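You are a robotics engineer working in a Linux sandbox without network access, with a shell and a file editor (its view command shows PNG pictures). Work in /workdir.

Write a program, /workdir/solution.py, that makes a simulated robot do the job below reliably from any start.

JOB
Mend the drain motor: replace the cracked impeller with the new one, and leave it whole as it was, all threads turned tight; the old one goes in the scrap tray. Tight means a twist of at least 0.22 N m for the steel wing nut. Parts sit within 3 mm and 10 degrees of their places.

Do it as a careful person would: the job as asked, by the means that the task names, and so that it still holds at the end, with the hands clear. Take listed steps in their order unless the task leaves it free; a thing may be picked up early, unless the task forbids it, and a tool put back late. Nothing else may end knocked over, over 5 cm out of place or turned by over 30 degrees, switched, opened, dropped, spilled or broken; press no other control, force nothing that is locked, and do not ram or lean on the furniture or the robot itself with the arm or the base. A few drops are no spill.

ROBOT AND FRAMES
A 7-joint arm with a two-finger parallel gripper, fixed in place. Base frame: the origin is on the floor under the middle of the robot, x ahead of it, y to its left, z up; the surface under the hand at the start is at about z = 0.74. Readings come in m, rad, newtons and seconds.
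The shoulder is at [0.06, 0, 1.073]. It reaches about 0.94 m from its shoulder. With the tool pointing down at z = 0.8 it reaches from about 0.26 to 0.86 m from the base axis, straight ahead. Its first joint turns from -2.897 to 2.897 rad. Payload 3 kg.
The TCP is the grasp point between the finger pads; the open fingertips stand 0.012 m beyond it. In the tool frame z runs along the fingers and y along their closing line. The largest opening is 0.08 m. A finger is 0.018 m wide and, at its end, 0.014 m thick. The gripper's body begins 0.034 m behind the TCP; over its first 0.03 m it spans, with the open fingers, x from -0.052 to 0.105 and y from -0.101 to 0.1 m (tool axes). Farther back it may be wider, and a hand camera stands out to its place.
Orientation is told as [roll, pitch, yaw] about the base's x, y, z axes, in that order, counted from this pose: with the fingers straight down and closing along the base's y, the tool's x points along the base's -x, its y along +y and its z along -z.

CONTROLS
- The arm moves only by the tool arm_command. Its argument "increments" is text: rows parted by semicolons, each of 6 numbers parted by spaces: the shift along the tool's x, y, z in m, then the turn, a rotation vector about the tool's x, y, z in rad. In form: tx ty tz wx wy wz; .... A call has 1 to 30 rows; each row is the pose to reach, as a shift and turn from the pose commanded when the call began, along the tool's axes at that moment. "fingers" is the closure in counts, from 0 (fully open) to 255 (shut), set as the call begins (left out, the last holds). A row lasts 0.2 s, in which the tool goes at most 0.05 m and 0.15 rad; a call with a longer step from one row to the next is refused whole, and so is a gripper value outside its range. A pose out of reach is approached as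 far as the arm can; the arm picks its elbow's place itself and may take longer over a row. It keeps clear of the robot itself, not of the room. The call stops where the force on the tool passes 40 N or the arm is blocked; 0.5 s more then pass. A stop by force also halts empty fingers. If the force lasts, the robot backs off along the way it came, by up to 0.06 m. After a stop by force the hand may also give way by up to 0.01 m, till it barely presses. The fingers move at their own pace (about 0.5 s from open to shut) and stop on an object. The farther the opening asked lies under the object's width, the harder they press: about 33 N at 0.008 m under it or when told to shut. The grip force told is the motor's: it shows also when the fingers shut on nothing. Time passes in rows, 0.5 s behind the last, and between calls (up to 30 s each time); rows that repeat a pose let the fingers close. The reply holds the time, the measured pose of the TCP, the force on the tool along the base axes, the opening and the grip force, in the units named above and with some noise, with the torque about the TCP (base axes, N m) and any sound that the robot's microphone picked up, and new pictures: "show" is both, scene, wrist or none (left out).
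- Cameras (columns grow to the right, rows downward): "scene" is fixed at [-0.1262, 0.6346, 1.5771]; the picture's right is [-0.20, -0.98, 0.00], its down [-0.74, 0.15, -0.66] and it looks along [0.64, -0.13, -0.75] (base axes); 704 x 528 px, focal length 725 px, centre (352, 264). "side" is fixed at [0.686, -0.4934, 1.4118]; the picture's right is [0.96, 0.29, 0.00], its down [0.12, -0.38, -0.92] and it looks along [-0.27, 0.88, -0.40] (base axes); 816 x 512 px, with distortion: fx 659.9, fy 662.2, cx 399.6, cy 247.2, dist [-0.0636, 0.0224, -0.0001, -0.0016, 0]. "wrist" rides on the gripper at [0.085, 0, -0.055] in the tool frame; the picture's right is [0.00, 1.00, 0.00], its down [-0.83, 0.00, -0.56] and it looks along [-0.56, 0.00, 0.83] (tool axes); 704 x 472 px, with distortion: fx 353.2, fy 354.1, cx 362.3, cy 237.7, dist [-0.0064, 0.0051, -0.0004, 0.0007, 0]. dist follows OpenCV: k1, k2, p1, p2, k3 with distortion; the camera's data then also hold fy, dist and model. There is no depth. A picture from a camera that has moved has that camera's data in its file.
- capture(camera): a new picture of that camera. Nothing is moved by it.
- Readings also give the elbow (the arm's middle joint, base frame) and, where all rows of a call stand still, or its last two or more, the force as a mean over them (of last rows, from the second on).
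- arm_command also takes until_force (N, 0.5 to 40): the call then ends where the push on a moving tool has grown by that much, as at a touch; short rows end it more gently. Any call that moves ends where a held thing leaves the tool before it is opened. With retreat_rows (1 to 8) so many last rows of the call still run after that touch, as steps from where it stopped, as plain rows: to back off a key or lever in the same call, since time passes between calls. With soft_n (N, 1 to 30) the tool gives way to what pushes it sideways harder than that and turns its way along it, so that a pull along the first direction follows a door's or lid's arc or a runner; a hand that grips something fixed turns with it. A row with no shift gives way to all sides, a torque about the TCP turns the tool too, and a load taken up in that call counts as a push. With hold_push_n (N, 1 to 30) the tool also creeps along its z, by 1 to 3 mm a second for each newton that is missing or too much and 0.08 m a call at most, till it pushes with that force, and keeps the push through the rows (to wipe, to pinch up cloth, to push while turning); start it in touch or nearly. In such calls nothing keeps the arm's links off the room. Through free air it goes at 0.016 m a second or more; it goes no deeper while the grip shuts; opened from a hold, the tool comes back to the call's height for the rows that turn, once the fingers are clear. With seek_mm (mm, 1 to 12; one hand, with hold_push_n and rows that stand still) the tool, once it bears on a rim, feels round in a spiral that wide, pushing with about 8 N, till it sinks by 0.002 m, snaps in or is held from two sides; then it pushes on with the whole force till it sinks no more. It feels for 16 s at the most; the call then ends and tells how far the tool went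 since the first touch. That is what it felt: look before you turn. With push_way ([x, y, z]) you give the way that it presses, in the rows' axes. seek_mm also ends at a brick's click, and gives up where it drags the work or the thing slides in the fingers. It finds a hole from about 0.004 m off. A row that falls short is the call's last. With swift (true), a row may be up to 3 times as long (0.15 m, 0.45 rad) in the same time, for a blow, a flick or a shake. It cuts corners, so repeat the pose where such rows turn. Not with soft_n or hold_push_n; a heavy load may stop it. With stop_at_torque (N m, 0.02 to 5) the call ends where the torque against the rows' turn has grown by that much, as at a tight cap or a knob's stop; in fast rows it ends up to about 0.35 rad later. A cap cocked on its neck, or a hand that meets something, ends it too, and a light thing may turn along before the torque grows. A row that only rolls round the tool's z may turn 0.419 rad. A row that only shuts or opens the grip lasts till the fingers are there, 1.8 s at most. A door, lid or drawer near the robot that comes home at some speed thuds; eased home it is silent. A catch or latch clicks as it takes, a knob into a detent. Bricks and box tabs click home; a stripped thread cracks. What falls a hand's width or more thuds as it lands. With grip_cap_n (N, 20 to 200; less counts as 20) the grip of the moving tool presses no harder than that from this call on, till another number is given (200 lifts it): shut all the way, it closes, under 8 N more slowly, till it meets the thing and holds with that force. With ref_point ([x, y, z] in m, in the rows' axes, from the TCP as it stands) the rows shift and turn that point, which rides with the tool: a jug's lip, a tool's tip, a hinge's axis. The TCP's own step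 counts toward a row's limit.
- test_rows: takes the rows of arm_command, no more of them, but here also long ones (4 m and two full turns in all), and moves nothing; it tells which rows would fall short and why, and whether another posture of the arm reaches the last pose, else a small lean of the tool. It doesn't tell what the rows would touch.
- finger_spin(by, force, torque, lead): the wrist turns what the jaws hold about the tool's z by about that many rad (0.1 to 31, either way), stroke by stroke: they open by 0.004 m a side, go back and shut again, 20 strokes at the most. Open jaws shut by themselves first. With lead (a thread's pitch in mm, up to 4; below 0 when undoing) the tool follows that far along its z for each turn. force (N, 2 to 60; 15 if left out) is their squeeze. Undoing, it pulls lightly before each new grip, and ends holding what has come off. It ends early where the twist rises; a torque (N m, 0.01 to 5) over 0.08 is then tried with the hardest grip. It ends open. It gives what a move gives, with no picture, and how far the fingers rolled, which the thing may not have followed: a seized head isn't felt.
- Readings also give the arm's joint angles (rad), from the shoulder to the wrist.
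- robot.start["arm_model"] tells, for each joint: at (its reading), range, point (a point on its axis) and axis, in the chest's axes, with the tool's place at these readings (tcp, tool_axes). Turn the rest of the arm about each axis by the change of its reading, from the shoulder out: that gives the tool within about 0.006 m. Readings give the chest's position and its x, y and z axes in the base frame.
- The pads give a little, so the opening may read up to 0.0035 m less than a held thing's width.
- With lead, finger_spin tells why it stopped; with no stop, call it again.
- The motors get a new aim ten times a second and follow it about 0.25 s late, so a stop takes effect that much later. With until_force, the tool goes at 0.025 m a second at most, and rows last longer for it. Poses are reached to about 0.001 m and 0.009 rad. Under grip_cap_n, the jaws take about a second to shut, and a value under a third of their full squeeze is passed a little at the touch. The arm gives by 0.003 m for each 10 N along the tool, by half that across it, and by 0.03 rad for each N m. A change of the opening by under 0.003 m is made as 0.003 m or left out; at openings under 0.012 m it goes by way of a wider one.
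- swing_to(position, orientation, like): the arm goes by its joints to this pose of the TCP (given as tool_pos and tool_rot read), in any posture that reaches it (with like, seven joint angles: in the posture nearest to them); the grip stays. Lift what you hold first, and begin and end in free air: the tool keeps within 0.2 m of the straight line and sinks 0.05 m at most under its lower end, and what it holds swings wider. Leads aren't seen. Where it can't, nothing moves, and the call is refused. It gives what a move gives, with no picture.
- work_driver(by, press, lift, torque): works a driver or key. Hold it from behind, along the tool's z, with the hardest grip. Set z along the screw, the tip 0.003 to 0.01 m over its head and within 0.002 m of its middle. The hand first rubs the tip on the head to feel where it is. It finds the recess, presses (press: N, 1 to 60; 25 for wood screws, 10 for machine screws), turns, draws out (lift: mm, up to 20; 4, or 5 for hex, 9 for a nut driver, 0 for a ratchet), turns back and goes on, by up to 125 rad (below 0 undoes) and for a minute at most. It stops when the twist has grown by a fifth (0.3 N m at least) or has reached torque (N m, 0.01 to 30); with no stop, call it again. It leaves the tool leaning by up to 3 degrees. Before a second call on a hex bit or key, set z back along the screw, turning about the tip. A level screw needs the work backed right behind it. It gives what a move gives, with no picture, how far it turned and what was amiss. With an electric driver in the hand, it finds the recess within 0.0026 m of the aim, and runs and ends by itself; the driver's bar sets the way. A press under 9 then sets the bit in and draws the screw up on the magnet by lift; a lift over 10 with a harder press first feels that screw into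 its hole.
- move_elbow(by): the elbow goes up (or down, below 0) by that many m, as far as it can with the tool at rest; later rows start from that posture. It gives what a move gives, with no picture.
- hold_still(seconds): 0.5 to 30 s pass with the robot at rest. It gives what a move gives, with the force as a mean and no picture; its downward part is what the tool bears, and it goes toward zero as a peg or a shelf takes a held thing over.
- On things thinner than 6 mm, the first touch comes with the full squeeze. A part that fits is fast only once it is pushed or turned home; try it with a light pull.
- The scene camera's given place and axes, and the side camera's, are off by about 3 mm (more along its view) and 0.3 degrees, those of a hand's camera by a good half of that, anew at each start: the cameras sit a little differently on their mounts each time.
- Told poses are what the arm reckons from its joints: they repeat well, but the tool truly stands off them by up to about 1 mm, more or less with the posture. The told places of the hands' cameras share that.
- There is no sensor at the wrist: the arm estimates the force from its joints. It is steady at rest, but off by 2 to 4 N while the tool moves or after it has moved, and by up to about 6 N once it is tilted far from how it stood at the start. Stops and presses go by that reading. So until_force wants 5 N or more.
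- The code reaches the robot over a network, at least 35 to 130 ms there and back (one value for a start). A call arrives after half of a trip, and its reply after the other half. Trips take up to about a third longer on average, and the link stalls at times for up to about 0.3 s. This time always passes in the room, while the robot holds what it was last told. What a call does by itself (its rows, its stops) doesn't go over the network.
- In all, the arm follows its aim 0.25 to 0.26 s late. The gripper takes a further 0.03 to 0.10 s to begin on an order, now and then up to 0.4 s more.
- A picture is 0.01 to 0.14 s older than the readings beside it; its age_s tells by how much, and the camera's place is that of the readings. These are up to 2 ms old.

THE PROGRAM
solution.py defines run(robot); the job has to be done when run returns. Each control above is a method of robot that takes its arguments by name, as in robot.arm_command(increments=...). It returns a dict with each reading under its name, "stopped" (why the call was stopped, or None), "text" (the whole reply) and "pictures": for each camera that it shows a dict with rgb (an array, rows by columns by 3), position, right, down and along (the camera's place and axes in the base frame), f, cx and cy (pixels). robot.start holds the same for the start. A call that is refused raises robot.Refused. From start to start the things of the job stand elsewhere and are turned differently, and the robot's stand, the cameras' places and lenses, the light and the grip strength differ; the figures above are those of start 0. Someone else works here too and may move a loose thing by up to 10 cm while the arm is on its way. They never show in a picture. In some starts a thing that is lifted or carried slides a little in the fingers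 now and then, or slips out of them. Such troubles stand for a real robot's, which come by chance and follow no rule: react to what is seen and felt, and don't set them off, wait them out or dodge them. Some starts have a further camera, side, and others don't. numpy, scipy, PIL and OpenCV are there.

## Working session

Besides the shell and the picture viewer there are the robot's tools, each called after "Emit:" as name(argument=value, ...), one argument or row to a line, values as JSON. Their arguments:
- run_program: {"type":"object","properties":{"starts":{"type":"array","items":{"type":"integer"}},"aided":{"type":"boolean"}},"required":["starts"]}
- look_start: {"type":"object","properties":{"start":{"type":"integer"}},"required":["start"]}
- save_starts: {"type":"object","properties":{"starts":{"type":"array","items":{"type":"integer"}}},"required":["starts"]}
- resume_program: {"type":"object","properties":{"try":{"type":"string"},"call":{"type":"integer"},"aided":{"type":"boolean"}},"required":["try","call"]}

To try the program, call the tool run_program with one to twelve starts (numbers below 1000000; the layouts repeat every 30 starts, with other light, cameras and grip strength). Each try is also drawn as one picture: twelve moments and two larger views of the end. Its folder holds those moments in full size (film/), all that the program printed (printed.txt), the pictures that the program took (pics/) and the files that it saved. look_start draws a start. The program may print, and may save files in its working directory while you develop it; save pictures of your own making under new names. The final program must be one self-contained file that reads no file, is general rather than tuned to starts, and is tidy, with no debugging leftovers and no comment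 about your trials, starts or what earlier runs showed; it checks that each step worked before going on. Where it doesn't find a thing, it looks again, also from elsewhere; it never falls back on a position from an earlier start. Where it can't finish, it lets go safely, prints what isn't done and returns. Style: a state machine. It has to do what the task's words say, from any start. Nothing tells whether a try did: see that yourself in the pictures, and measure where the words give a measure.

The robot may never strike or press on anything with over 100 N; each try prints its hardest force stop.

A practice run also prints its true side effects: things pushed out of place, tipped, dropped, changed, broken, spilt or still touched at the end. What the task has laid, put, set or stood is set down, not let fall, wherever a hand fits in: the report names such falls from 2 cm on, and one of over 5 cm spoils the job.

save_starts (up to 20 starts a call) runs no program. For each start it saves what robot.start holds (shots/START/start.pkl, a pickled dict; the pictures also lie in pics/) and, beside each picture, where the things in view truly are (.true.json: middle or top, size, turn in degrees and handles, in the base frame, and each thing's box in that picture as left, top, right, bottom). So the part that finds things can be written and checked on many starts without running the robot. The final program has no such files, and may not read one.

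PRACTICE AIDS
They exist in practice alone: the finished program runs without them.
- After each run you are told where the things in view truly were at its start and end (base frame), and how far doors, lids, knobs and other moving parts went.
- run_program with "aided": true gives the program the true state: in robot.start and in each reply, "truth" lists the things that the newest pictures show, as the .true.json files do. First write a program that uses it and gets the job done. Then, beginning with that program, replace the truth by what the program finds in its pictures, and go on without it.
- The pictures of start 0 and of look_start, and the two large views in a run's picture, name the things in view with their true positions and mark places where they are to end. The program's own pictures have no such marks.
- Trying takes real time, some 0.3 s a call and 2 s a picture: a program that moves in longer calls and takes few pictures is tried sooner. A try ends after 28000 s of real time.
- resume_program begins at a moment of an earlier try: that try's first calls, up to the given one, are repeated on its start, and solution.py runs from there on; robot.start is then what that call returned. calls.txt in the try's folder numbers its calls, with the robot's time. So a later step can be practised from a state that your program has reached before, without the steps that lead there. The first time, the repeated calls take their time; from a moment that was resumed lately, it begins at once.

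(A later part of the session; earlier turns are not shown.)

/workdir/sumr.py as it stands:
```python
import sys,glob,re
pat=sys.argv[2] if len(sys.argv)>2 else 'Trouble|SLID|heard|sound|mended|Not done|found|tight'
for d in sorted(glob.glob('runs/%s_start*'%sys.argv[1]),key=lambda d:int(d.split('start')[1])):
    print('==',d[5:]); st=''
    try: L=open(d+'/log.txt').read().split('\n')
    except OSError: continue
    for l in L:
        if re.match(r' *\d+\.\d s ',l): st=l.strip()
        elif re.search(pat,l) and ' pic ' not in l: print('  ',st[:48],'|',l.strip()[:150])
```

Emit:
run_program(
  starts=[0,1,2,3,4,5,6,7,8,9,10,11],
  aided=true,
)

```text
start 0: the simulator could not run this start; take another

start 1: the program ran to its end; ended at 1259 s after 544 calls; force stops 0; side effects: pump impeller worn was dropped, not set down; picture: runs/019_start1/film.png
truly, at the start (base frame, m): new impeller middle [0.46, 0.402, 0.754], turned 177.0 degrees; impeller cover middle [0.25, 0.469, 0.859], turned -45.0 degrees; steel wing nut middle [0.221, 0.522, 0.872], turned -45.0 degrees; steel wing nut middle [0.303, 0.44, 0.872], turned -45.0 degrees; scrap tray top [0.378, 0.315, 0.744], turned -45.0 degrees; feed board middle [0.523, 0.163, 0.746], turned 45.0 degrees; feed board middle [0.576, 0.11, 0.746], turned 45.0 degrees; scrap tray middle [0.378, 0.315, 0.754], turned -45.0 degrees; pressure bar middle [0.622, 0.064, 0.747], turned 45.0 degrees; wringer leaflet middle [0.816, 0.3, 0.873], turned -45.0 degrees
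truly, at the end (base frame, m): new impeller middle [0.262, 0.481, 0.84], turned -135.0 degrees; impeller cover middle [0.25, 0.47, 0.859], turned -45.0 degrees; steel wing nut middle [0.221, 0.522, 0.872], turned 127.0 degrees; steel wing nut middle [0.303, 0.44, 0.872], turned 143.0 degrees; cracked impeller middle [0.366, 0.329, 0.758], turned -72.0 degrees; scrap tray top [0.378, 0.315, 0.744], turned -45.0 degrees; scrap tray middle [0.378, 0.315, 0.754], turned -45.0 degrees; feed board middle [0.523, 0.163, 0.746], turned 45.0 degrees; feed board middle [0.576, 0.11, 0.746], turned 45.0 degrees; pressure bar middle [0.622, 0.064, 0.747], turned 45.0 degrees
Trouble: the hand did not arrive (injected).
Trouble: the hand did not arrive (injected).
Trouble: the hand did not arrive (injected).
Trouble: the cover is not in the fingers.
The drain motor is mended.
real 7149 cpu 1356

start 2: the program ran to its end; ended at 1218 s after 551 calls; force stops 0; side effects: none; picture: runs/019_start2/film.png
truly, at the start (base frame, m): new impeller middle [0.379, 0.508, 0.754], turned 31.0 degrees; impeller cover middle [0.179, 0.611, 0.859], turned -45.0 degrees; steel wing nut middle [0.15, 0.663, 0.872], turned -45.0 degrees; steel wing nut middle [0.232, 0.581, 0.872], turned -45.0 degrees; scrap tray top [0.28, 0.454, 0.744], turned -35.0 degrees
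truly, at the end (base frame, m): new impeller middle [0.191, 0.622, 0.84], turned 45.0 degrees; impeller cover middle [0.179, 0.612, 0.859], turned -45.0 degrees; steel wing nut middle [0.15, 0.663, 0.872], turned 141.0 degrees; steel wing nut middle [0.232, 0.581, 0.872], turned 157.0 degrees; cracked impeller middle [0.28, 0.454, 0.758], turned -60.0 degrees; scrap tray top [0.28, 0.454, 0.744], turned -35.0 degrees; scrap tray middle [0.28, 0.454, 0.754], turned -35.0 degrees; feed board middle [0.453, 0.304, 0.746], turned 45.0 degrees; feed board middle [0.506, 0.251, 0.746], turned 45.0 degrees; drain motor leaflet middle [0.395, 0.757, 0.873], turned -54.0 degrees
Trouble: the hand did not arrive (injected).
Trouble: the hand did not arrive (injected).
Trouble: the hand did not arrive (injected).
Trouble: the cover is not in the fingers.
The drain motor is mended.
real 3606 cpu 494

start 3: the program ran to its end; ended at 1078 s after 557 calls; force stops 0; side effects: none; picture: runs/019_start3/film.png
truly, at the start (base frame, m): new impeller middle [0.488, 0.435, 0.754], turned -62.0 degrees; impeller cover middle [0.286, 0.646, 0.859], turned -45.0 degrees; steel wing nut middle [0.256, 0.699, 0.872], turned -45.0 degrees; steel wing nut middle [0.338, 0.617, 0.872], turned -45.0 degrees; scrap tray top [0.424, 0.542, 0.744], turned -149.0 degrees; feed board middle [0.612, 0.286, 0.746], turned 45.0 degrees; feed board middle [0.559, 0.339, 0.746], turned 45.0 degrees; pressure bar middle [0.658, 0.24, 0.747], turned 45.0 degrees; top bridge middle [0.717, 0.181, 0.75], turned 45.0 degrees
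truly, at the end (base frame, m): new impeller middle [0.297, 0.657, 0.84], turned -45.0 degrees; impeller cover middle [0.285, 0.646, 0.859], turned -45.0 degrees; steel wing nut middle [0.256, 0.699, 0.872], turned 115.0 degrees; steel wing nut middle [0.338, 0.617, 0.872], turned -44.0 degrees; cracked impeller middle [0.423, 0.544, 0.758], turned -75.0 degrees; scrap tray top [0.424, 0.542, 0.744], turned -149.0 degrees; scrap tray middle [0.424, 0.542, 0.754], turned -149.0 degrees; feed board middle [0.559, 0.339, 0.746], turned 45.0 degrees; feed board middle [0.612, 0.286, 0.746], turned 45.0 degrees; drain motor leaflet middle [0.432, 0.859, 0.873], turned -35.0 degrees
Trouble: the hand did not arrive (injected).
Trouble: the hand did not arrive (injected).
Trouble: the hand did not arrive (injected).
The drain motor is mended.
real 2685 cpu 337

start 4: the program did not end by itself; ended at 2187 s after 475 calls; force stops 0; side effects: pump impeller worn is still touched; pump impeller worn was dropped, not set down; picture: runs/019_start4/film.png
truly, at the start (base frame, m): new impeller middle [0.459, 0.506, 0.754], turned -36.0 degrees; impeller cover middle [0.25, 0.611, 0.859], turned -45.0 degrees; steel wing nut middle [0.221, 0.663, 0.872], turned -45.0 degrees; steel wing nut middle [0.303, 0.581, 0.872], turned -45.0 degrees; scrap tray top [0.378, 0.456, 0.744], turned -45.0 degrees
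truly, at the end (base frame, m): new impeller middle [0.459, 0.506, 0.754], turned -36.0 degrees; impeller cover middle [0.248, 0.36, 0.775], turned -60.0 degrees; steel wing nut middle [0.141, 0.502, 0.75], turned 15.0 degrees; steel wing nut middle [0.096, 0.667, 0.75], turned 29.0 degrees; scrap tray top [0.378, 0.456, 0.744], turned -45.0 degrees; feed board middle [0.523, 0.304, 0.746], turned 45.0 degrees; feed board middle [0.576, 0.251, 0.746], turned 45.0 degrees; scrap tray middle [0.378, 0.456, 0.754], turned -45.0 degrees; pressure bar middle [0.622, 0.205, 0.747], turned 45.0 degrees; top bridge middle [0.682, 0.146, 0.75], turned 45.0 degrees; wringer leaflet middle [0.816, 0.441, 0.873], turned -45.0 degrees
Trouble: the hand did not arrive (injected).

start 5: the program did not end by itself; ended at 2026 s after 465 calls; force stops 0; side effects: none; picture: runs/019_start5/film.png
truly, at the start (base frame, m): new impeller middle [0.61, 0.359, 0.754], turned 74.0 degrees; impeller cover middle [0.286, 0.505, 0.859], turned -45.0 degrees; steel wing nut middle [0.256, 0.557, 0.872], turned -45.0 degrees; steel wing nut middle [0.338, 0.475, 0.872], turned -45.0 degrees; scrap tray top [0.46, 0.317, 0.744], turned 147.0 degrees
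truly, at the end (base frame, m): new impeller middle [0.61, 0.359, 0.754], turned 74.0 degrees; impeller cover middle [0.023, 0.514, 0.775], turned -15.0 degrees; steel wing nut middle [0.179, 0.397, 0.75], turned 15.0 degrees; steel wing nut middle [0.179, 0.636, 0.75], turned 0.0 degrees; cracked impeller middle [0.387, 0.39, 0.754], turned -64.0 degrees; scrap tray top [0.46, 0.317, 0.744], turned 147.0 degrees; feed board middle [0.559, 0.198, 0.746], turned 45.0 degrees; scrap tray middle [0.46, 0.317, 0.754], turned 147.0 degrees; feed board middle [0.612, 0.145, 0.746], turned 45.0 degrees; pressure bar middle [0.658, 0.099, 0.747], turned 45.0 degrees; top bridge middle [0.717, 0.04, 0.75], turned 45.0 degrees; wringer leaflet middle [0.851, 0.335, 0.873], turned -45.0 degrees
Trouble: the cover is not in the fingers.
Trouble: the hand did not arrive (injected).
Trouble: the hand has no room at the cracked impeller.
Trouble: the hand has no room at the cracked impeller.
Trouble: the hand did not arrive (injected).

start 6: the program ran to its end; ended at 2219 s after 473 calls; force stops 0; side effects: pressed on wall street with the arm or base; picture: runs/019_start6/film.png
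truly, at the start (base frame, m): new impeller middle [0.574, 0.484, 0.754], turned 93.0 degrees; impeller cover middle [0.286, 0.646, 0.859], turned -45.0 degrees; steel wing nut middle [0.256, 0.699, 0.872], turned -45.0 degrees; steel wing nut middle [0.338, 0.617, 0.872], turned -45.0 degrees; scrap tray top [0.386, 0.526, 0.744], turned -31.0 degrees
truly, at the end (base frame, m): new impeller middle [0.574, 0.484, 0.754], turned 93.0 degrees; impeller cover middle [0.355, 0.558, 0.857], turned 91.0 degrees; steel wing nut middle [0.178, 0.537, 0.75], turned 15.0 degrees; steel wing nut middle [0.133, 0.613, 0.75], turned 45.0 degrees; cracked impeller middle [0.297, 0.658, 0.84], turned -45.0 degrees; scrap tray top [0.386, 0.526, 0.744], turned -31.0 degrees
Trouble: the cover does not come free.
Trouble: the hand did not arrive (stopped in row 7: the held thing left the tool; the comm
Trouble: the cover is nowhere to be seen.
Trouble: the cover is nowhere to be seen.
Trouble: the cover is nowhere to be seen.
Trouble: the hand did not arrive (stopped in row 24: the arm was blocked; the commanded po
Trouble: the hand did not arrive (stopped in row 3: the arm was blocked; the commanded pos
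Trouble: the hand did not arrive (stopped in row 2: the arm was blocked (upper arm on some
Trouble: the hand did not arrive (stopped in row 3: the arm was blocked; the commanded pos
Trouble: the hand did not arrive (stopped in row 3: the arm was blocked; the commanded pos
Trouble: the hand did not arrive (stopped in row 1: the arm was blocked (upper arm on some
Trouble: the hand did not arrive (stopped in row 2: the arm was blocked; the commanded pos
Trouble: the hand did not arrive (stopped in row 2: the arm was blocked (upper arm on some
Trouble: the hand did not arrive (stopped in row 2: the arm was blocked; the commanded pos
Trouble: the hand did not arrive (stopped in row 3: the arm was blocked (upper arm on some
Trouble: the hand did not arrive (stopped in row 2: the arm was blocked (upper arm on some
Trouble: the hand did not arrive (stopped in row 2: the arm was blocked (upper arm on some
Trouble: the hand did not arrive (stopped in row 2: the arm was blocked; the commanded pos
Trouble: the hand did not arrive (stopped in row 2: the arm was blocked (upper arm on some
The drain motor is not mended.
Not done: the cover is not found, not on the bench.
Not done: the cracked impeller is fast on the pump, not in the scrap tray.
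Not done: the new impeller is on the bench, not fast on the pump.
Not done: the cover and the wing nuts are not put back over a new impeller.
real 25015 cpu 6861

start 7: the program did not end by itself; ended at 2378 s after 506 calls; force stops 0; side effects: pump impeller worn was dropped, not set down; picture: runs/019_start7/film.png
truly, at the start (base frame, m): new impeller middle [0.422, 0.53, 0.754], turned -177.0 degrees; impeller cover middle [0.286, 0.646, 0.859], turned -45.0 degrees; steel wing nut middle [0.256, 0.699, 0.872], turned -45.0 degrees; steel wing nut middle [0.338, 0.617, 0.872], turned -45.0 degrees; scrap tray top [0.491, 0.455, 0.744], turned -131.0 degrees; feed board middle [0.612, 0.286, 0.746], turned 45.0 degrees; pressure bar middle [0.658, 0.24, 0.747], turned 45.0 degrees; feed board middle [0.559, 0.339, 0.746], turned 45.0 degrees; top bridge middle [0.717, 0.181, 0.75], turned 45.0 degrees; scrap tray middle [0.491, 0.455, 0.754], turned -131.0 degrees
truly, at the end (base frame, m): new impeller middle [0.422, 0.53, 0.754], turned -177.0 degrees; impeller cover middle [0.033, 0.659, 0.775], turned -30.0 degrees; steel wing nut middle [0.176, 0.538, 0.75], turned 15.0 degrees; steel wing nut middle [0.251, 0.492, 0.75], turned 30.0 degrees; cracked impeller middle [0.429, 0.486, 0.762], turned -64.0 degrees; scrap tray top [0.491, 0.455, 0.744], turned -131.0 degrees; scrap tray middle [0.491, 0.455, 0.754], turned -131.0 degrees; drain motor leaflet middle [0.519, 0.781, 0.873], turned -45.0 degrees; feed board middle [0.559, 0.339, 0.746], turned 45.0 degrees; feed board middle [0.612, 0.286, 0.746], turned 45.0 degrees; pressure bar middle [0.658, 0.24, 0.747], turned 45.0 degrees
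Trouble: the hand did not arrive (injected).
Trouble: the hand has no room at the cracked impeller.

start 8: the program ran to its end; ended at 347 s after 180 calls; force stops 0; side effects: none; picture: runs/019_start8/film.png
truly, at the start (base frame, m): new impeller middle [0.241, 0.635, 0.754], turned 90.0 degrees; impeller cover middle [0.25, 0.469, 0.859], turned -45.0 degrees; steel wing nut middle [0.221, 0.522, 0.872], turned -45.0 degrees; steel wing nut middle [0.303, 0.44, 0.872], turned -45.0 degrees; scrap tray top [0.43, 0.413, 0.744], turned 179.0 degrees
truly, at the end (base frame, m): new impeller middle [0.241, 0.635, 0.754], turned 90.0 degrees; impeller cover middle [0.25, 0.469, 0.859], turned -45.0 degrees; steel wing nut middle [0.1, 0.369, 0.75], turned 29.0 degrees; steel wing nut middle [0.303, 0.44, 0.872], turned -45.0 degrees; scrap tray top [0.43, 0.413, 0.744], turned 179.0 degrees; scrap tray middle [0.43, 0.413, 0.754], turned 179.0 degrees; drain motor leaflet middle [0.464, 0.652, 0.873], turned -45.0 degrees
Trouble: the hand did not arrive (stopped in row 7: the held thing left the tool; the comm
Trouble: the hand did not arrive (None).
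Trouble: the hand did not arrive (None).
Trouble: the hand did not arrive (None).
Trouble: the hand did not arrive (None).
Trouble: the hand did not arrive (None).
Trouble: the hand did not arrive (None).
Trouble: the hand did not arrive (None).
Trouble: the hand did not arrive (None).
Trouble: the hand did not arrive (None).
Trouble: the hand did not arrive (None).
Trouble: the hand did not arrive (None).
Trouble: the hand did not arrive (None).
Trouble: the hand did not arrive (None).
Trouble: the hand did not arrive (None).
Trouble: the hand did not arrive (None).
Trouble: the hand did not arrive (None).
Trouble: the hand did not arrive (None).
Trouble: the hand did not arrive (None).
Trouble: the hand did not arrive (None).
Trouble: the hand did not arrive (None).
Trouble: the hand did not arrive (None).
Trouble: the hand did not arrive (None).
Trouble: the hand did not arrive (None).
Trouble: the hand did not arrive (None).
Trouble: the hand did not arrive (None).
Trouble: the hand did not arrive (None).
Trouble: the hand did not arrive (None).
Trouble: the hand did not arrive (None).
Trouble: the hand did not arrive (None).
Trouble: the hand did not arrive (None).
Trouble: the hand did not arrive (None).
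Trouble: the hand did not arrive (None).
Trouble: the hand did not arrive (None).
Trouble: the hand did not arrive (None).
Trouble: the hand did not arrive (None).
Trouble: the hand did not arrive (None).
Trouble: the hand did not arrive (None).
Trouble: the hand did not arrive (None).
The drain motor is not mended.
Not done: the right wing nut is fast on the pump, not on the bench.
Not done: the cover is fast on the pump, not on the bench.
Not done: the cracked impeller is fast on the pump, not in the scrap tray.
Not done: the new impeller is on the bench, not fast on the pump.
Not done: the cover and the wing nuts are not put back over a new impeller.
real 1330 cpu 312

start 9: the program did not end by itself; ended at 1628 s after 478 calls; force stops 0; side effects: none; picture: runs/019_start9/film.png
truly, at the start (base frame, m): new impeller middle [0.68, 0.44, 0.754], turned -150.0 degrees; impeller cover middle [0.356, 0.575, 0.859], turned -45.0 degrees; steel wing nut middle [0.327, 0.628, 0.872], turned -45.0 degrees; steel wing nut middle [0.409, 0.546, 0.872], turned -45.0 degrees; scrap tray top [0.54, 0.534, 0.744], turned -54.0 degrees
truly, at the end (base frame, m): new impeller middle [0.368, 0.587, 0.84], turned -45.0 degrees; impeller cover middle [0.357, 0.576, 0.859], turned -45.0 degrees; steel wing nut middle [0.296, 0.567, 0.75], turned 131.0 degrees; steel wing nut middle [0.203, 0.541, 0.75], turned 30.0 degrees; cracked impeller middle [0.539, 0.535, 0.758], turned -45.0 degrees; scrap tray top [0.54, 0.534, 0.744], turned -54.0 degrees; scrap tray middle [0.54, 0.534, 0.754], turned -54.0 degrees; feed board middle [0.629, 0.269, 0.746], turned 45.0 degrees; drain motor leaflet middle [0.586, 0.74, 0.873], turned -42.0 degrees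; feed board middle [0.682, 0.216, 0.746], turned 45.0 degrees; pressure bar middle [0.728, 0.17, 0.747], turned 45.0 degrees
Trouble: the cover is not in the fingers.
Trouble: the cover is not in the fingers.
Trouble: the hand did not arrive (injected).
Trouble: the hand did not arrive (stopped in row 3: the held thing left the tool; the comm
Trouble: the new impeller is not in the fingers.
Trouble: the hand did not arrive (injected).
Trouble: the hand has no room at the left wing nut.
Trouble: the hand has no room at the left wing nut.
Trouble: the hand has no room at the left wing nut.

start 10: the program did not end by itself; ended at 4140 s after 803 calls; force stops 0; side effects: none; picture: runs/019_start10/film.png
truly, at the start (base frame, m): new impeller middle [0.405, 0.356, 0.754], turned -20.0 degrees; impeller cover middle [0.179, 0.54, 0.859], turned -45.0 degrees; steel wing nut middle [0.15, 0.593, 0.872], turned -45.0 degrees; steel wing nut middle [0.232, 0.511, 0.872], turned -45.0 degrees; scrap tray top [0.274, 0.438, 0.744], turned -134.0 degrees; feed board middle [0.453, 0.233, 0.746], turned 45.0 degrees; feed board middle [0.506, 0.18, 0.746], turned 45.0 degrees; pressure bar middle [0.552, 0.134, 0.747], turned 45.0 degrees; top bridge middle [0.611, 0.075, 0.75], turned 45.0 degrees; wringer leaflet middle [0.745, 0.37, 0.873], turned -45.0 degrees
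truly, at the end (base frame, m): new impeller middle [0.282, 0.474, 0.77], turned -12.0 degrees; impeller cover middle [-0.083, 0.55, 0.775], turned -15.0 degrees; steel wing nut middle [0.07, 0.672, 0.75], turned -1.0 degrees; steel wing nut middle [0.071, 0.431, 0.75], turned 14.0 degrees; cracked impeller middle [0.275, 0.44, 0.758], turned -16.0 degrees; scrap tray top [0.274, 0.438, 0.744], turned -134.0 degrees; scrap tray middle [0.274, 0.438, 0.754], turned -134.0 degrees; drain motor leaflet middle [0.338, 0.694, 0.873], turned -49.0 degrees; feed board middle [0.453, 0.233, 0.746], turned 45.0 degrees; feed board middle [0.506, 0.18, 0.746], turned 45.0 degrees; pressure bar middle [0.552, 0.134, 0.747], turned 45.0 degrees
Trouble: the hand did not arrive (injected).
Trouble: the hand has no room at the new impeller.
Trouble: the hand has no room at the new impeller.
Trouble: the hand has no room at the new impeller.
Trouble: the hand has no room at the new impeller.
Trouble: the hand has no room at the new impeller.
Trouble: the hand has no room at the new impeller.
Trouble: the hand has no room at the new impeller.
Trouble: the hand has no room at the new impeller.
Trouble: the hand has no room at the new impeller.
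Trouble: the hand has no room at the new impeller.
Trouble: the hand has no room at the new impeller.
Trouble: the hand has no room at the new impeller.
Trouble: the hand has no room at the new impeller.

start 11: the program ran to its end; ended at 2020 s after 754 calls; force stops 1, the hardest at 53 N; side effects: pump impeller worn was dropped, not set down; picture: runs/019_start11/film.png
truly, at the start (base frame, m): new impeller middle [0.501, 0.524, 0.754], turned -5.0 degrees; impeller cover middle [0.215, 0.646, 0.859], turned -45.0 degrees; steel wing nut middle [0.185, 0.699, 0.872], turned -45.0 degrees; steel wing nut middle [0.267, 0.617, 0.872], turned -45.0 degrees; scrap tray top [0.331, 0.508, 0.744], turned -62.0 degrees; scrap tray middle [0.331, 0.508, 0.754], turned -62.0 degrees; feed board middle [0.488, 0.339, 0.746], turned 45.0 degrees; drain motor leaflet middle [0.394, 0.804, 0.873], turned -44.0 degrees
truly, at the end (base frame, m): new impeller middle [0.226, 0.657, 0.84], turned 135.0 degrees; impeller cover middle [0.215, 0.647, 0.859], turned -45.0 degrees; steel wing nut middle [0.185, 0.699, 0.872], turned 133.0 degrees; steel wing nut middle [0.267, 0.617, 0.872], turned 151.0 degrees; cracked impeller middle [0.322, 0.525, 0.758], turned -58.0 degrees; scrap tray top [0.331, 0.508, 0.744], turned -62.0 degrees; scrap tray middle [0.331, 0.508, 0.754], turned -62.0 degrees; feed board middle [0.488, 0.339, 0.746], turned 45.0 degrees; feed board middle [0.541, 0.286, 0.746], turned 45.0 degrees; drain motor leaflet middle [0.394, 0.804, 0.873], turned -44.0 degrees
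Trouble: the hand did not arrive (injected).
Trouble: the hand did not arrive (injected).
Trouble: the new impeller is not in the fingers.
Trouble: the hand did not arrive (injected).
The drain motor is mended.
real 17343 cpu 4213
```

```bash
cd /workdir && python3 sumr.py 019 'Trouble|INJECT|found|mended' | cut -c1-190 | awk '!/hand did not arrive \(injected/' | awk '{k=$0; sub(/^[^|]*\|/,"",k); if(k==p){n++} else {if(n)print "      (x"n" more)"; n=0; print}; p=k}' | head -150
```

```text
== 019_start0
   358.5 s  park cover #184 | INJECT drop cover [-0.013 -0.014  0.14 ]
   373.0 s  search cover #193 | found cover BENCH [0.2701 0.3684 0.775 ] 0.0 ('truth', [0.28, 0.381, 0.775], 0)
   554.6 s  fit cover #280 | INJECT drop cover [-0.155 -0.062  0.148]
   562.2 s  search cover #284 | found cover BENCH [0.3008 0.4387 0.775 ] 0.0 ('truth', [0.317, 0.436, 0.775], 0)
   679.5 s  fit left wing nut #322 | INJECT drop left wing nut [-0.196  0.013  0.091]
== 019_start1
   373.9 s  scrap cracked impeller #194 | INJECT drop cracked impeller [-0.033 -0.181  0.152]
   384.7 s  search cracked impeller #199 | found cracked impeller TRAY [0.3658 0.3293 0.7585] 1.0 ('truth', [0.366, 0.329, 0.758], 0)
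   657.9 s  fit new impeller #246 | INJECT drop new impeller [ 0.084 -0.196  0.124]
   666.8 s  search new impeller #251 | found new impeller BENCH [0.4599 0.4014 0.754 ] 0.0 ('truth', [0.46, 0.401, 0.754], 0)
   732.0 s  fit cover #286 | INJECT drop cover [-0.179  0.202  0.129]
   737.8 s  search cover #290 | found cover BENCH [-0.0096  0.4976  0.775 ] 0.0 ('truth', [-0.013, 0.482, 0.775], 0)
   769.9 s  lift cover #304 | INJECT drop cover [-0.181  0.203  0.028]
   769.9 s  lift cover #304 | Trouble: the cover is not in the fingers.
   780.9 s  search cover #311 | found cover BENCH [-0.0089  0.4972  0.775 ] 0.0 ('truth', [-0.012, 0.481, 0.775], 0)
   1254.4 s  inspect  #542 | The drain motor is mended.
== 019_start2
   396.5 s  fit new impeller #217 | INJECT drop new impeller [ 0.052 -0.214  0.106]
   405.1 s  search new impeller #222 | found new impeller BENCH [0.3769 0.5089 0.754 ] 0.0 ('truth', [0.379, 0.51, 0.754], 0)
   438.3 s  fit new impeller #239 | INJECT drop new impeller [ 0.043 -0.169  0.158]
   448.4 s  search new impeller #244 | found new impeller BENCH [0.3343 0.535  0.754 ] 0.0 ('truth', [0.336, 0.535, 0.754], 0)
   677.1 s  fit new impeller #285 | INJECT drop new impeller [ 0.042 -0.164  0.106]
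   685.6 s  search new impeller #290 | found new impeller BENCH [0.334  0.5338 0.754 ] 0.0 ('truth', [0.336, 0.535, 0.754], 0)
   746.5 s  lift cover #322 | INJECT drop cover [0.01  0.18  0.024]
   746.5 s  lift cover #322 | Trouble: the cover is not in the fingers.
   756.6 s  search cover #329 | found cover BENCH [0.0685 0.757  0.775 ] 0.0 ('truth', [0.062, 0.744, 0.775], 0)
   1213.8 s  inspect  #549 | The drain motor is mended.
== 019_start3
   296.0 s  park right wing nut #160 | INJECT drop right wing nut [-0.019 -0.062  0.141]
   304.6 s  search right wing nut #165 | found right wing nut ASTRAY [0.3125 0.5488 0.7473] 91.0 ('truth', [0.313, 0.55, 0.747], 90)
   506.0 s  fit new impeller #268 | INJECT drop new impeller [-0.022 -0.292  0.07 ]
   514.2 s  search new impeller #273 | found new impeller BENCH [0.4875 0.4327 0.754 ] 0.0 ('truth', [0.488, 0.434, 0.754], 0)
   581.4 s  fit cover #309 | INJECT drop cover [-0.178 -0.203  0.11 ]
   590.0 s  search cover #314 | found cover BENCH [0.3127 0.3861 0.775 ] 0.0 ('truth', [0.299, 0.379, 0.775], 0)
   1074.3 s  inspect  #555 | The drain motor is mended.
== 019_start4
   396.6 s  scrap cracked impeller #201 | INJECT drop cracked impeller [-0.01  -0.055  0.152]
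   406.1 s  search cracked impeller #206 | found cracked impeller ASTRAY [0.4923 0.5449 0.7565] 126.0 None
   494.5 s  search cracked impeller #220 | found cracked impeller ASTRAY [0.4861 0.5555 0.7565] 126.0 None
   585.3 s  search cracked impeller #234 | found cracked impeller ASTRAY [0.5054 0.5345 0.7565] 126.0 None
   676.3 s  search cracked impeller #248 | found cracked impeller ASTRAY [0.5304 0.5095 0.7565] 126.0 None
   766.7 s  search cracked impeller #262 | found cracked impeller ASTRAY [0.6119 0.4317 0.7565] 126.0 None
   857.2 s  search cracked impeller #276 | found cracked impeller ASTRAY [0.4942 0.2248 0.7658] 93.0 None
   1120.0 s  search cracked impeller #315 | found cracked impeller ASTRAY [0.5433 0.4994 0.7565] 127.0 None
   1210.8 s  search cracked impeller #329 | found cracked impeller ASTRAY [0.4126 0.6294 0.7565] 126.0 None
   1301.8 s  search cracked impeller #343 | found cracked impeller ASTRAY [0.5433 0.501  0.7565] 127.0 None
   1392.6 s  search cracked impeller #357 | found cracked impeller ASTRAY [0.4266 0.6151 0.7565] 126.0 None
   1484.0 s  search cracked impeller #371 | found cracked impeller ASTRAY [0.5043 0.2685 0.7667] 87.0 None
   1746.4 s  search cracked impeller #410 | found cracked impeller ASTRAY [0.504  0.5343 0.7565] 126.0 None
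   1836.8 s  search cracked impeller #424 | found cracked impeller ASTRAY [0.5598 0.4839 0.7565] 126.0 None
   1928.2 s  search cracked impeller #438 | found cracked impeller ASTRAY [0.5708 0.2936 0.7655] 94.0 None
== 019_start5
   332.8 s  lift cover #175 | INJECT drop cover [ 0.   -0.    0.13]
   332.8 s  lift cover #175 | Trouble: the cover is not in the fingers.
   343.8 s  search cover #181 | found cover PUMP [0.2981 0.5169 0.859 ] 0.0 ('truth', [0.285, 0.504, 0.859], 0)
   412.2 s  scrap cracked impeller #215 | INJECT drop cracked impeller [-0.014 -0.156  0.151]
   422.3 s  search cracked impeller #220 | found cracked impeller ASTRAY [0.3415 0.4641 0.7806] 91.0 ('truth', [0.398, 0.396, 0.754], 0)
   648.9 s  approach cracked impeller #256 | Trouble: the hand has no room at the cracked impeller.
   648.9 s  search cracked impeller #256 | found cracked impeller ASTRAY [0.266  0.4929 0.7777] 86.0 ('truth', [0.398, 0.396, 0.754], 0)
   905.3 s  approach cracked impeller #292 | Trouble: the hand has no room at the cracked impeller.
   905.3 s  search cracked impeller #292 | found cracked impeller BENCH [0.3995 0.3963 0.754 ] 0.0 ('truth', [0.398, 0.396, 0.754], 0)
   998.6 s  scrap cracked impeller #309 | INJECT drop cracked impeller [-0.015 -0.157  0.035]
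   1005.9 s  search cracked impeller #313 | found cracked impeller ASTRAY [0.1094 0.5191 0.7666] 87.0 ('truth', [0.387, 0.39, 0.754], 0)
   1269.2 s  search cracked impeller #352 | found cracked impeller ASTRAY [0.5432 0.2522 0.7573] 120.0 ('truth', [0.387, 0.39, 0.754], 0)
   1530.4 s  search cracked impeller #390 | found cracked impeller ASTRAY [0.6634 0.302  0.7568] 130.0 ('truth', [0.387, 0.39, 0.754], 0)
== 019_start6
   346.7 s  lift cover #182 | INJECT drop cover [-0.     0.     0.099]
   346.7 s  lift cover #182 | Trouble: the cover does not come free.
   353.3 s  park cover #186 | Trouble: the hand did not arrive (stopped in row 7: the held thing left the tool; the commanded pose is now the measured one).
   361.0 s  search cover #189 | found cover ASTRAY [0.3491 0.6618 0.8829] 90.0 ('truth', [0.355, 0.558, 0.857], 3)
   615.6 s  search cover #229 | Trouble: the cover is nowhere to be seen.
      (x1 more)
   1099.2 s  search cover #301 | found cover ASTRAY [0.3902 0.1833 0.7795] 90.0 ('truth', [0.355, 0.558, 0.857], 3)
   1396.9 s  search cover #342 | found cover ASTRAY [0.2969 0.2029 0.8007] 96.0 ('truth', [0.355, 0.558, 0.857], 3)
   1665.2 s  search cover #382 | Trouble: the cover is nowhere to be seen.
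   1892.8 s  search cover #418 | found cover ASTRAY [0.2506 0.0902 0.7939] 92.0 ('truth', [0.355, 0.558, 0.857], 3)
   2187.4 s  search cover #458 | Trouble: the hand did not arrive (stopped in row 24: the arm was blocked; the commanded pose is now the measured one).
   2194.9 s  search cover #459 | Trouble: the hand did not arrive (stopped in row 3: the arm was blocked; the commanded pose is now the measured one).
   2196.0 s  search cover #460 | Trouble: the hand did not arrive (stopped in row 2: the arm was blocked (upper arm on something outside); the commanded pose is now the measured one).
   2197.6 s  search cover #461 | Trouble: the hand did not arrive (stopped in row 3: the arm was blocked; the commanded pose is now the measured one).
      (x1 more)
   2201.7 s  search cover #463 | Trouble: the hand did not arrive (stopped in row 1: the arm was blocked (upper arm on something outside); the commanded pose is now the measured one).
   2202.3 s  search cover #464 | Trouble: the hand did not arrive (stopped in row 2: the arm was blocked; the commanded pose is now the measured one).
   2203.1 s  search cover #465 | Trouble: the hand did not arrive (stopped in row 2: the arm was blocked (upper arm on something outside); the commanded pose is now the measured one).
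   2205.2 s  search cover #466 | Trouble: the hand did not arrive (stopped in row 2: the arm was blocked; the commanded pose is now the measured one).
   2206.8 s  search cover #467 | Trouble: the hand did not arrive (stopped in row 3: the arm was blocked (upper arm on something outside); the commanded pose is now the measured one).
   2209.7 s  search cover #468 | Trouble: the hand did not arrive (stopped in row 2: the arm was blocked (upper arm on something outside); the commanded pose is now the measured one).
      (x1 more)
   2213.6 s  search cover #470 | Trouble: the hand did not arrive (stopped in row 2: the arm was blocked; the commanded pose is now the measured one).
   2215.8 s  search cover #471 | Trouble: the hand did not arrive (stopped in row 2: the arm was blocked (upper arm on something outside); the commanded pose is now the measured one).
   2217.8 s  choose cover #472 | The drain motor is not mended.
   2217.8 s  choose cover #472 | Not done: the cover is not found, not on the bench.
== 019_start7
   374.6 s  scrap cracked impeller #194 | INJECT drop cracked impeller [-0.004 -0.186  0.152]
   385.4 s  search cracked impeller #199 | found cracked impeller ASTRAY [0.5642 0.544  0.7565] 126.0 ('truth', [0.429, 0.486, 0.762], 22)
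   473.0 s  search cracked impeller #213 | found cracked impeller ASTRAY [0.5779 0.531  0.7565] 126.0 ('truth', [0.429, 0.486, 0.762], 22)
   564.2 s  search cracked impeller #227 | found cracked impeller ASTRAY [0.6454 0.4601 0.7621] 126.0 ('truth', [0.429, 0.486, 0.762], 22)
   655.5 s  search cracked impeller #241 | found cracked impeller ASTRAY [0.544  0.5655 0.7565] 126.0 ('truth', [0.429, 0.486, 0.762], 22)
   747.4 s  search cracked impeller #255 | found cracked impeller ASTRAY [0.6439 0.4699 0.7566] 126.0 ('truth', [0.429, 0.486, 0.762], 22)
   838.4 s  search cracked impeller #269 | found cracked impeller ASTRAY [0.5333 0.5765 0.7565] 126.0 ('truth', [0.429, 0.486, 0.762], 22)
   929.7 s  search cracked impeller #283 | found cracked impeller ASTRAY [0.4866 0.6217 0.762 ] 126.0 ('truth', [0.429, 0.486, 0.762], 22)
   1021.0 s  search cracked impeller #297 | found cracked impeller ASTRAY [0.5574 0.5523 0.7565] 126.0 ('truth', [0.429, 0.486, 0.762], 22)
   1111.3 s  search cracked impeller #311 | found cracked impeller ASTRAY [0.5555 0.5517 0.7619] 126.0 ('truth', [0.429, 0.486, 0.762], 22)
   1202.7 s  search cracked impeller #325 | found cracked impeller ASTRAY [0.5432 0.5647 0.7565] 126.0 ('truth', [0.429, 0.486, 0.762], 22)
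   1293.8 s  search cracked impeller #339 | found cracked impeller ASTRAY [0.4584 0.6558 0.7565] 126.0 ('truth', [0.429, 0.486, 0.762], 22)
   1557.3 s  search cracked impeller #377 | found cracked impeller ASTRAY [0.3469 0.662  0.7659] 90.0 ('truth', [0.429, 0.486, 0.762], 22)
   1571.9 s  approach cracked impeller #383 | Trouble: the hand has no room at the cracked impeller.
   1571.9 s  search cracked impeller #383 | found cracked impeller ASTRAY [0.5719 0.535  0.7621] 126.0 ('truth', [0.429, 0.486, 0.762], 22)
   1694.6 s  search cracked impeller #399 | found cracked impeller ASTRAY [0.6149 0.3476 0.7658] 93.0 ('truth', [0.429, 0.486, 0.762], 22)
   1957.7 s  search cracked impeller #438 | found cracked impeller ASTRAY [0.5122 0.5986 0.7568] 126.0 ('truth', [0.429, 0.486, 0.762], 22)
   2049.1 s  search cracked impeller #452 | found cracked impeller ASTRAY [0.581  0.527  0.7565] 126.0 ('truth', [0.429, 0.486, 0.762], 22)
   2139.9 s  search cracked impeller #466 | found cracked impeller ASTRAY [0.5181 0.5916 0.7565] 126.0 ('truth', [0.429, 0.486, 0.762], 22)
   2231.3 s  search cracked impeller #480 | found cracked impeller ASTRAY [0.5199 0.5892 0.7565] 126.0 ('truth', [0.429, 0.486, 0.762], 22)
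== 019_start8
   163.6 s  park left wing nut #81 | Trouble: the hand did not arrive (stopped in row 7: the held thing left the tool; the commanded pose is now the measured one).
   170.5 s  search left wing nut #84 | found left wing nut ASTRAY [0.1868 0.3836 0.7467] 116.0 ('truth', [0.187, 0.384, 0.746], 117)
   242.7 s  search left wing nut #113 | found left wing nut ASTRAY [0.0896 0.3784 0.7473] 90.0 ('truth', [0.09, 0.378, 0.747], 90)
   294.6 s  approach right wing nut #141 | Trouble: the hand did not arrive (None).
      (x37 more)
   345.0 s  approach right wing nut #178 | The drain motor is not mended.
== 019_start9
   341.1 s  lift cover #175 | Trouble: the cover is not in the fingers.
   349.6 s  search cover #179 | found cover PUMP [0.368  0.5872 0.859 ] 0.0 ('truth', [0.356, 0.576, 0.859], 0)
   379.2 s  lift cover #193 | Trouble: the cover is not in the fingers.
   386.2 s  search cover #197 | found cover PUMP [0.368  0.5872 0.859 ] 0.0 ('truth', [0.356, 0.576, 0.859], 0)
   454.4 s  scrap cracked impeller #230 | INJECT drop cracked impeller [0.    0.    0.112]
   461.6 s  search cracked impeller #234 | found cracked impeller PUMP [0.368  0.5872 0.84  ] 0.0 ('truth', [0.368, 0.587, 0.84], 0)
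   492.8 s  scrap cracked impeller #250 | Trouble: the hand did not arrive (stopped in row 3: the held thing left the tool; the commanded pose is now the measured one).
   505.0 s  search cracked impeller #256 | found cracked impeller ASTRAY [0.5881 0.3475 0.757 ] 120.0 ('truth', [0.539, 0.535, 0.758], 0)
   771.4 s  search cracked impeller #296 | found cracked impeller TRAY [0.5381 0.5365 0.7568] 1.0 ('truth', [0.539, 0.535, 0.758], 0)
   832.7 s  lift new impeller #310 | INJECT drop new impeller [ 0.116 -0.326  0.011]
   832.7 s  lift new impeller #310 | Trouble: the new impeller is not in the fingers.
   841.5 s  search new impeller #316 | found new impeller BENCH [0.681  0.4394 0.754 ] 0.0 ('truth', [0.681, 0.439, 0.754], 0)
   943.6 s  fit left wing nut #371 | INJECT drop left wing nut [-0.065  0.036  0.148]
   955.9 s  search left wing nut #376 | found left wing nut BENCH [0.2957 0.5671 0.7505] 0.0 ('truth', [0.296, 0.567, 0.75], 0)
   1181.8 s  approach left wing nut #412 | Trouble: the hand has no room at the left wing nut.
   1181.8 s  search left wing nut #412 | found left wing nut BENCH [0.2968 0.567  0.7505] 0.0 ('truth', [0.296, 0.567, 0.75], 0)
   1440.0 s  approach left wing nut #448 | Trouble: the hand has no room at the left wing nut.
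   1440.0 s  search left wing nut #448 | found left wing nut BENCH [0.2957 0.5673 0.7505] 0.0 ('truth', [0.296, 0.567, 0.75], 0)
   1568.7 s  approach left wing nut #466 | Trouble: the hand has no room at the left wing nut.
== 019_start10
   406.3 s  fit new impeller #220 | INJECT drop new impeller [-0.017 -0.133  0.158]
   416.7 s  search new impeller #225 | found new impeller ASTRAY [0.284  0.4658 0.757 ] 156.0 ('truth', [0.282, 0.474, 0.77], 37)
   513.6 s  approach new impeller #243 | Trouble: the hand has no room at the new impeller.
   513.6 s  search new impeller #243 | found new impeller ASTRAY [0.2842 0.4654 0.7577] 154.0 ('truth', [0.282, 0.474, 0.77], 37)
   640.2 s  approach new impeller #261 | Trouble: the hand has no room at the new impeller.
   640.2 s  search new impeller #261 | found new impeller ASTRAY [0.2843 0.4654 0.7579] 154.0 ('truth', [0.282, 0.474, 0.77], 37)
   766.9 s  approach new impeller #279 | Trouble: the hand has no room at the new impeller.
   766.9 s  search new impeller #279 | found new impeller ASTRAY [0.284  0.4656 0.7572] 155.0 ('truth', [0.282, 0.474, 0.77], 37)
```

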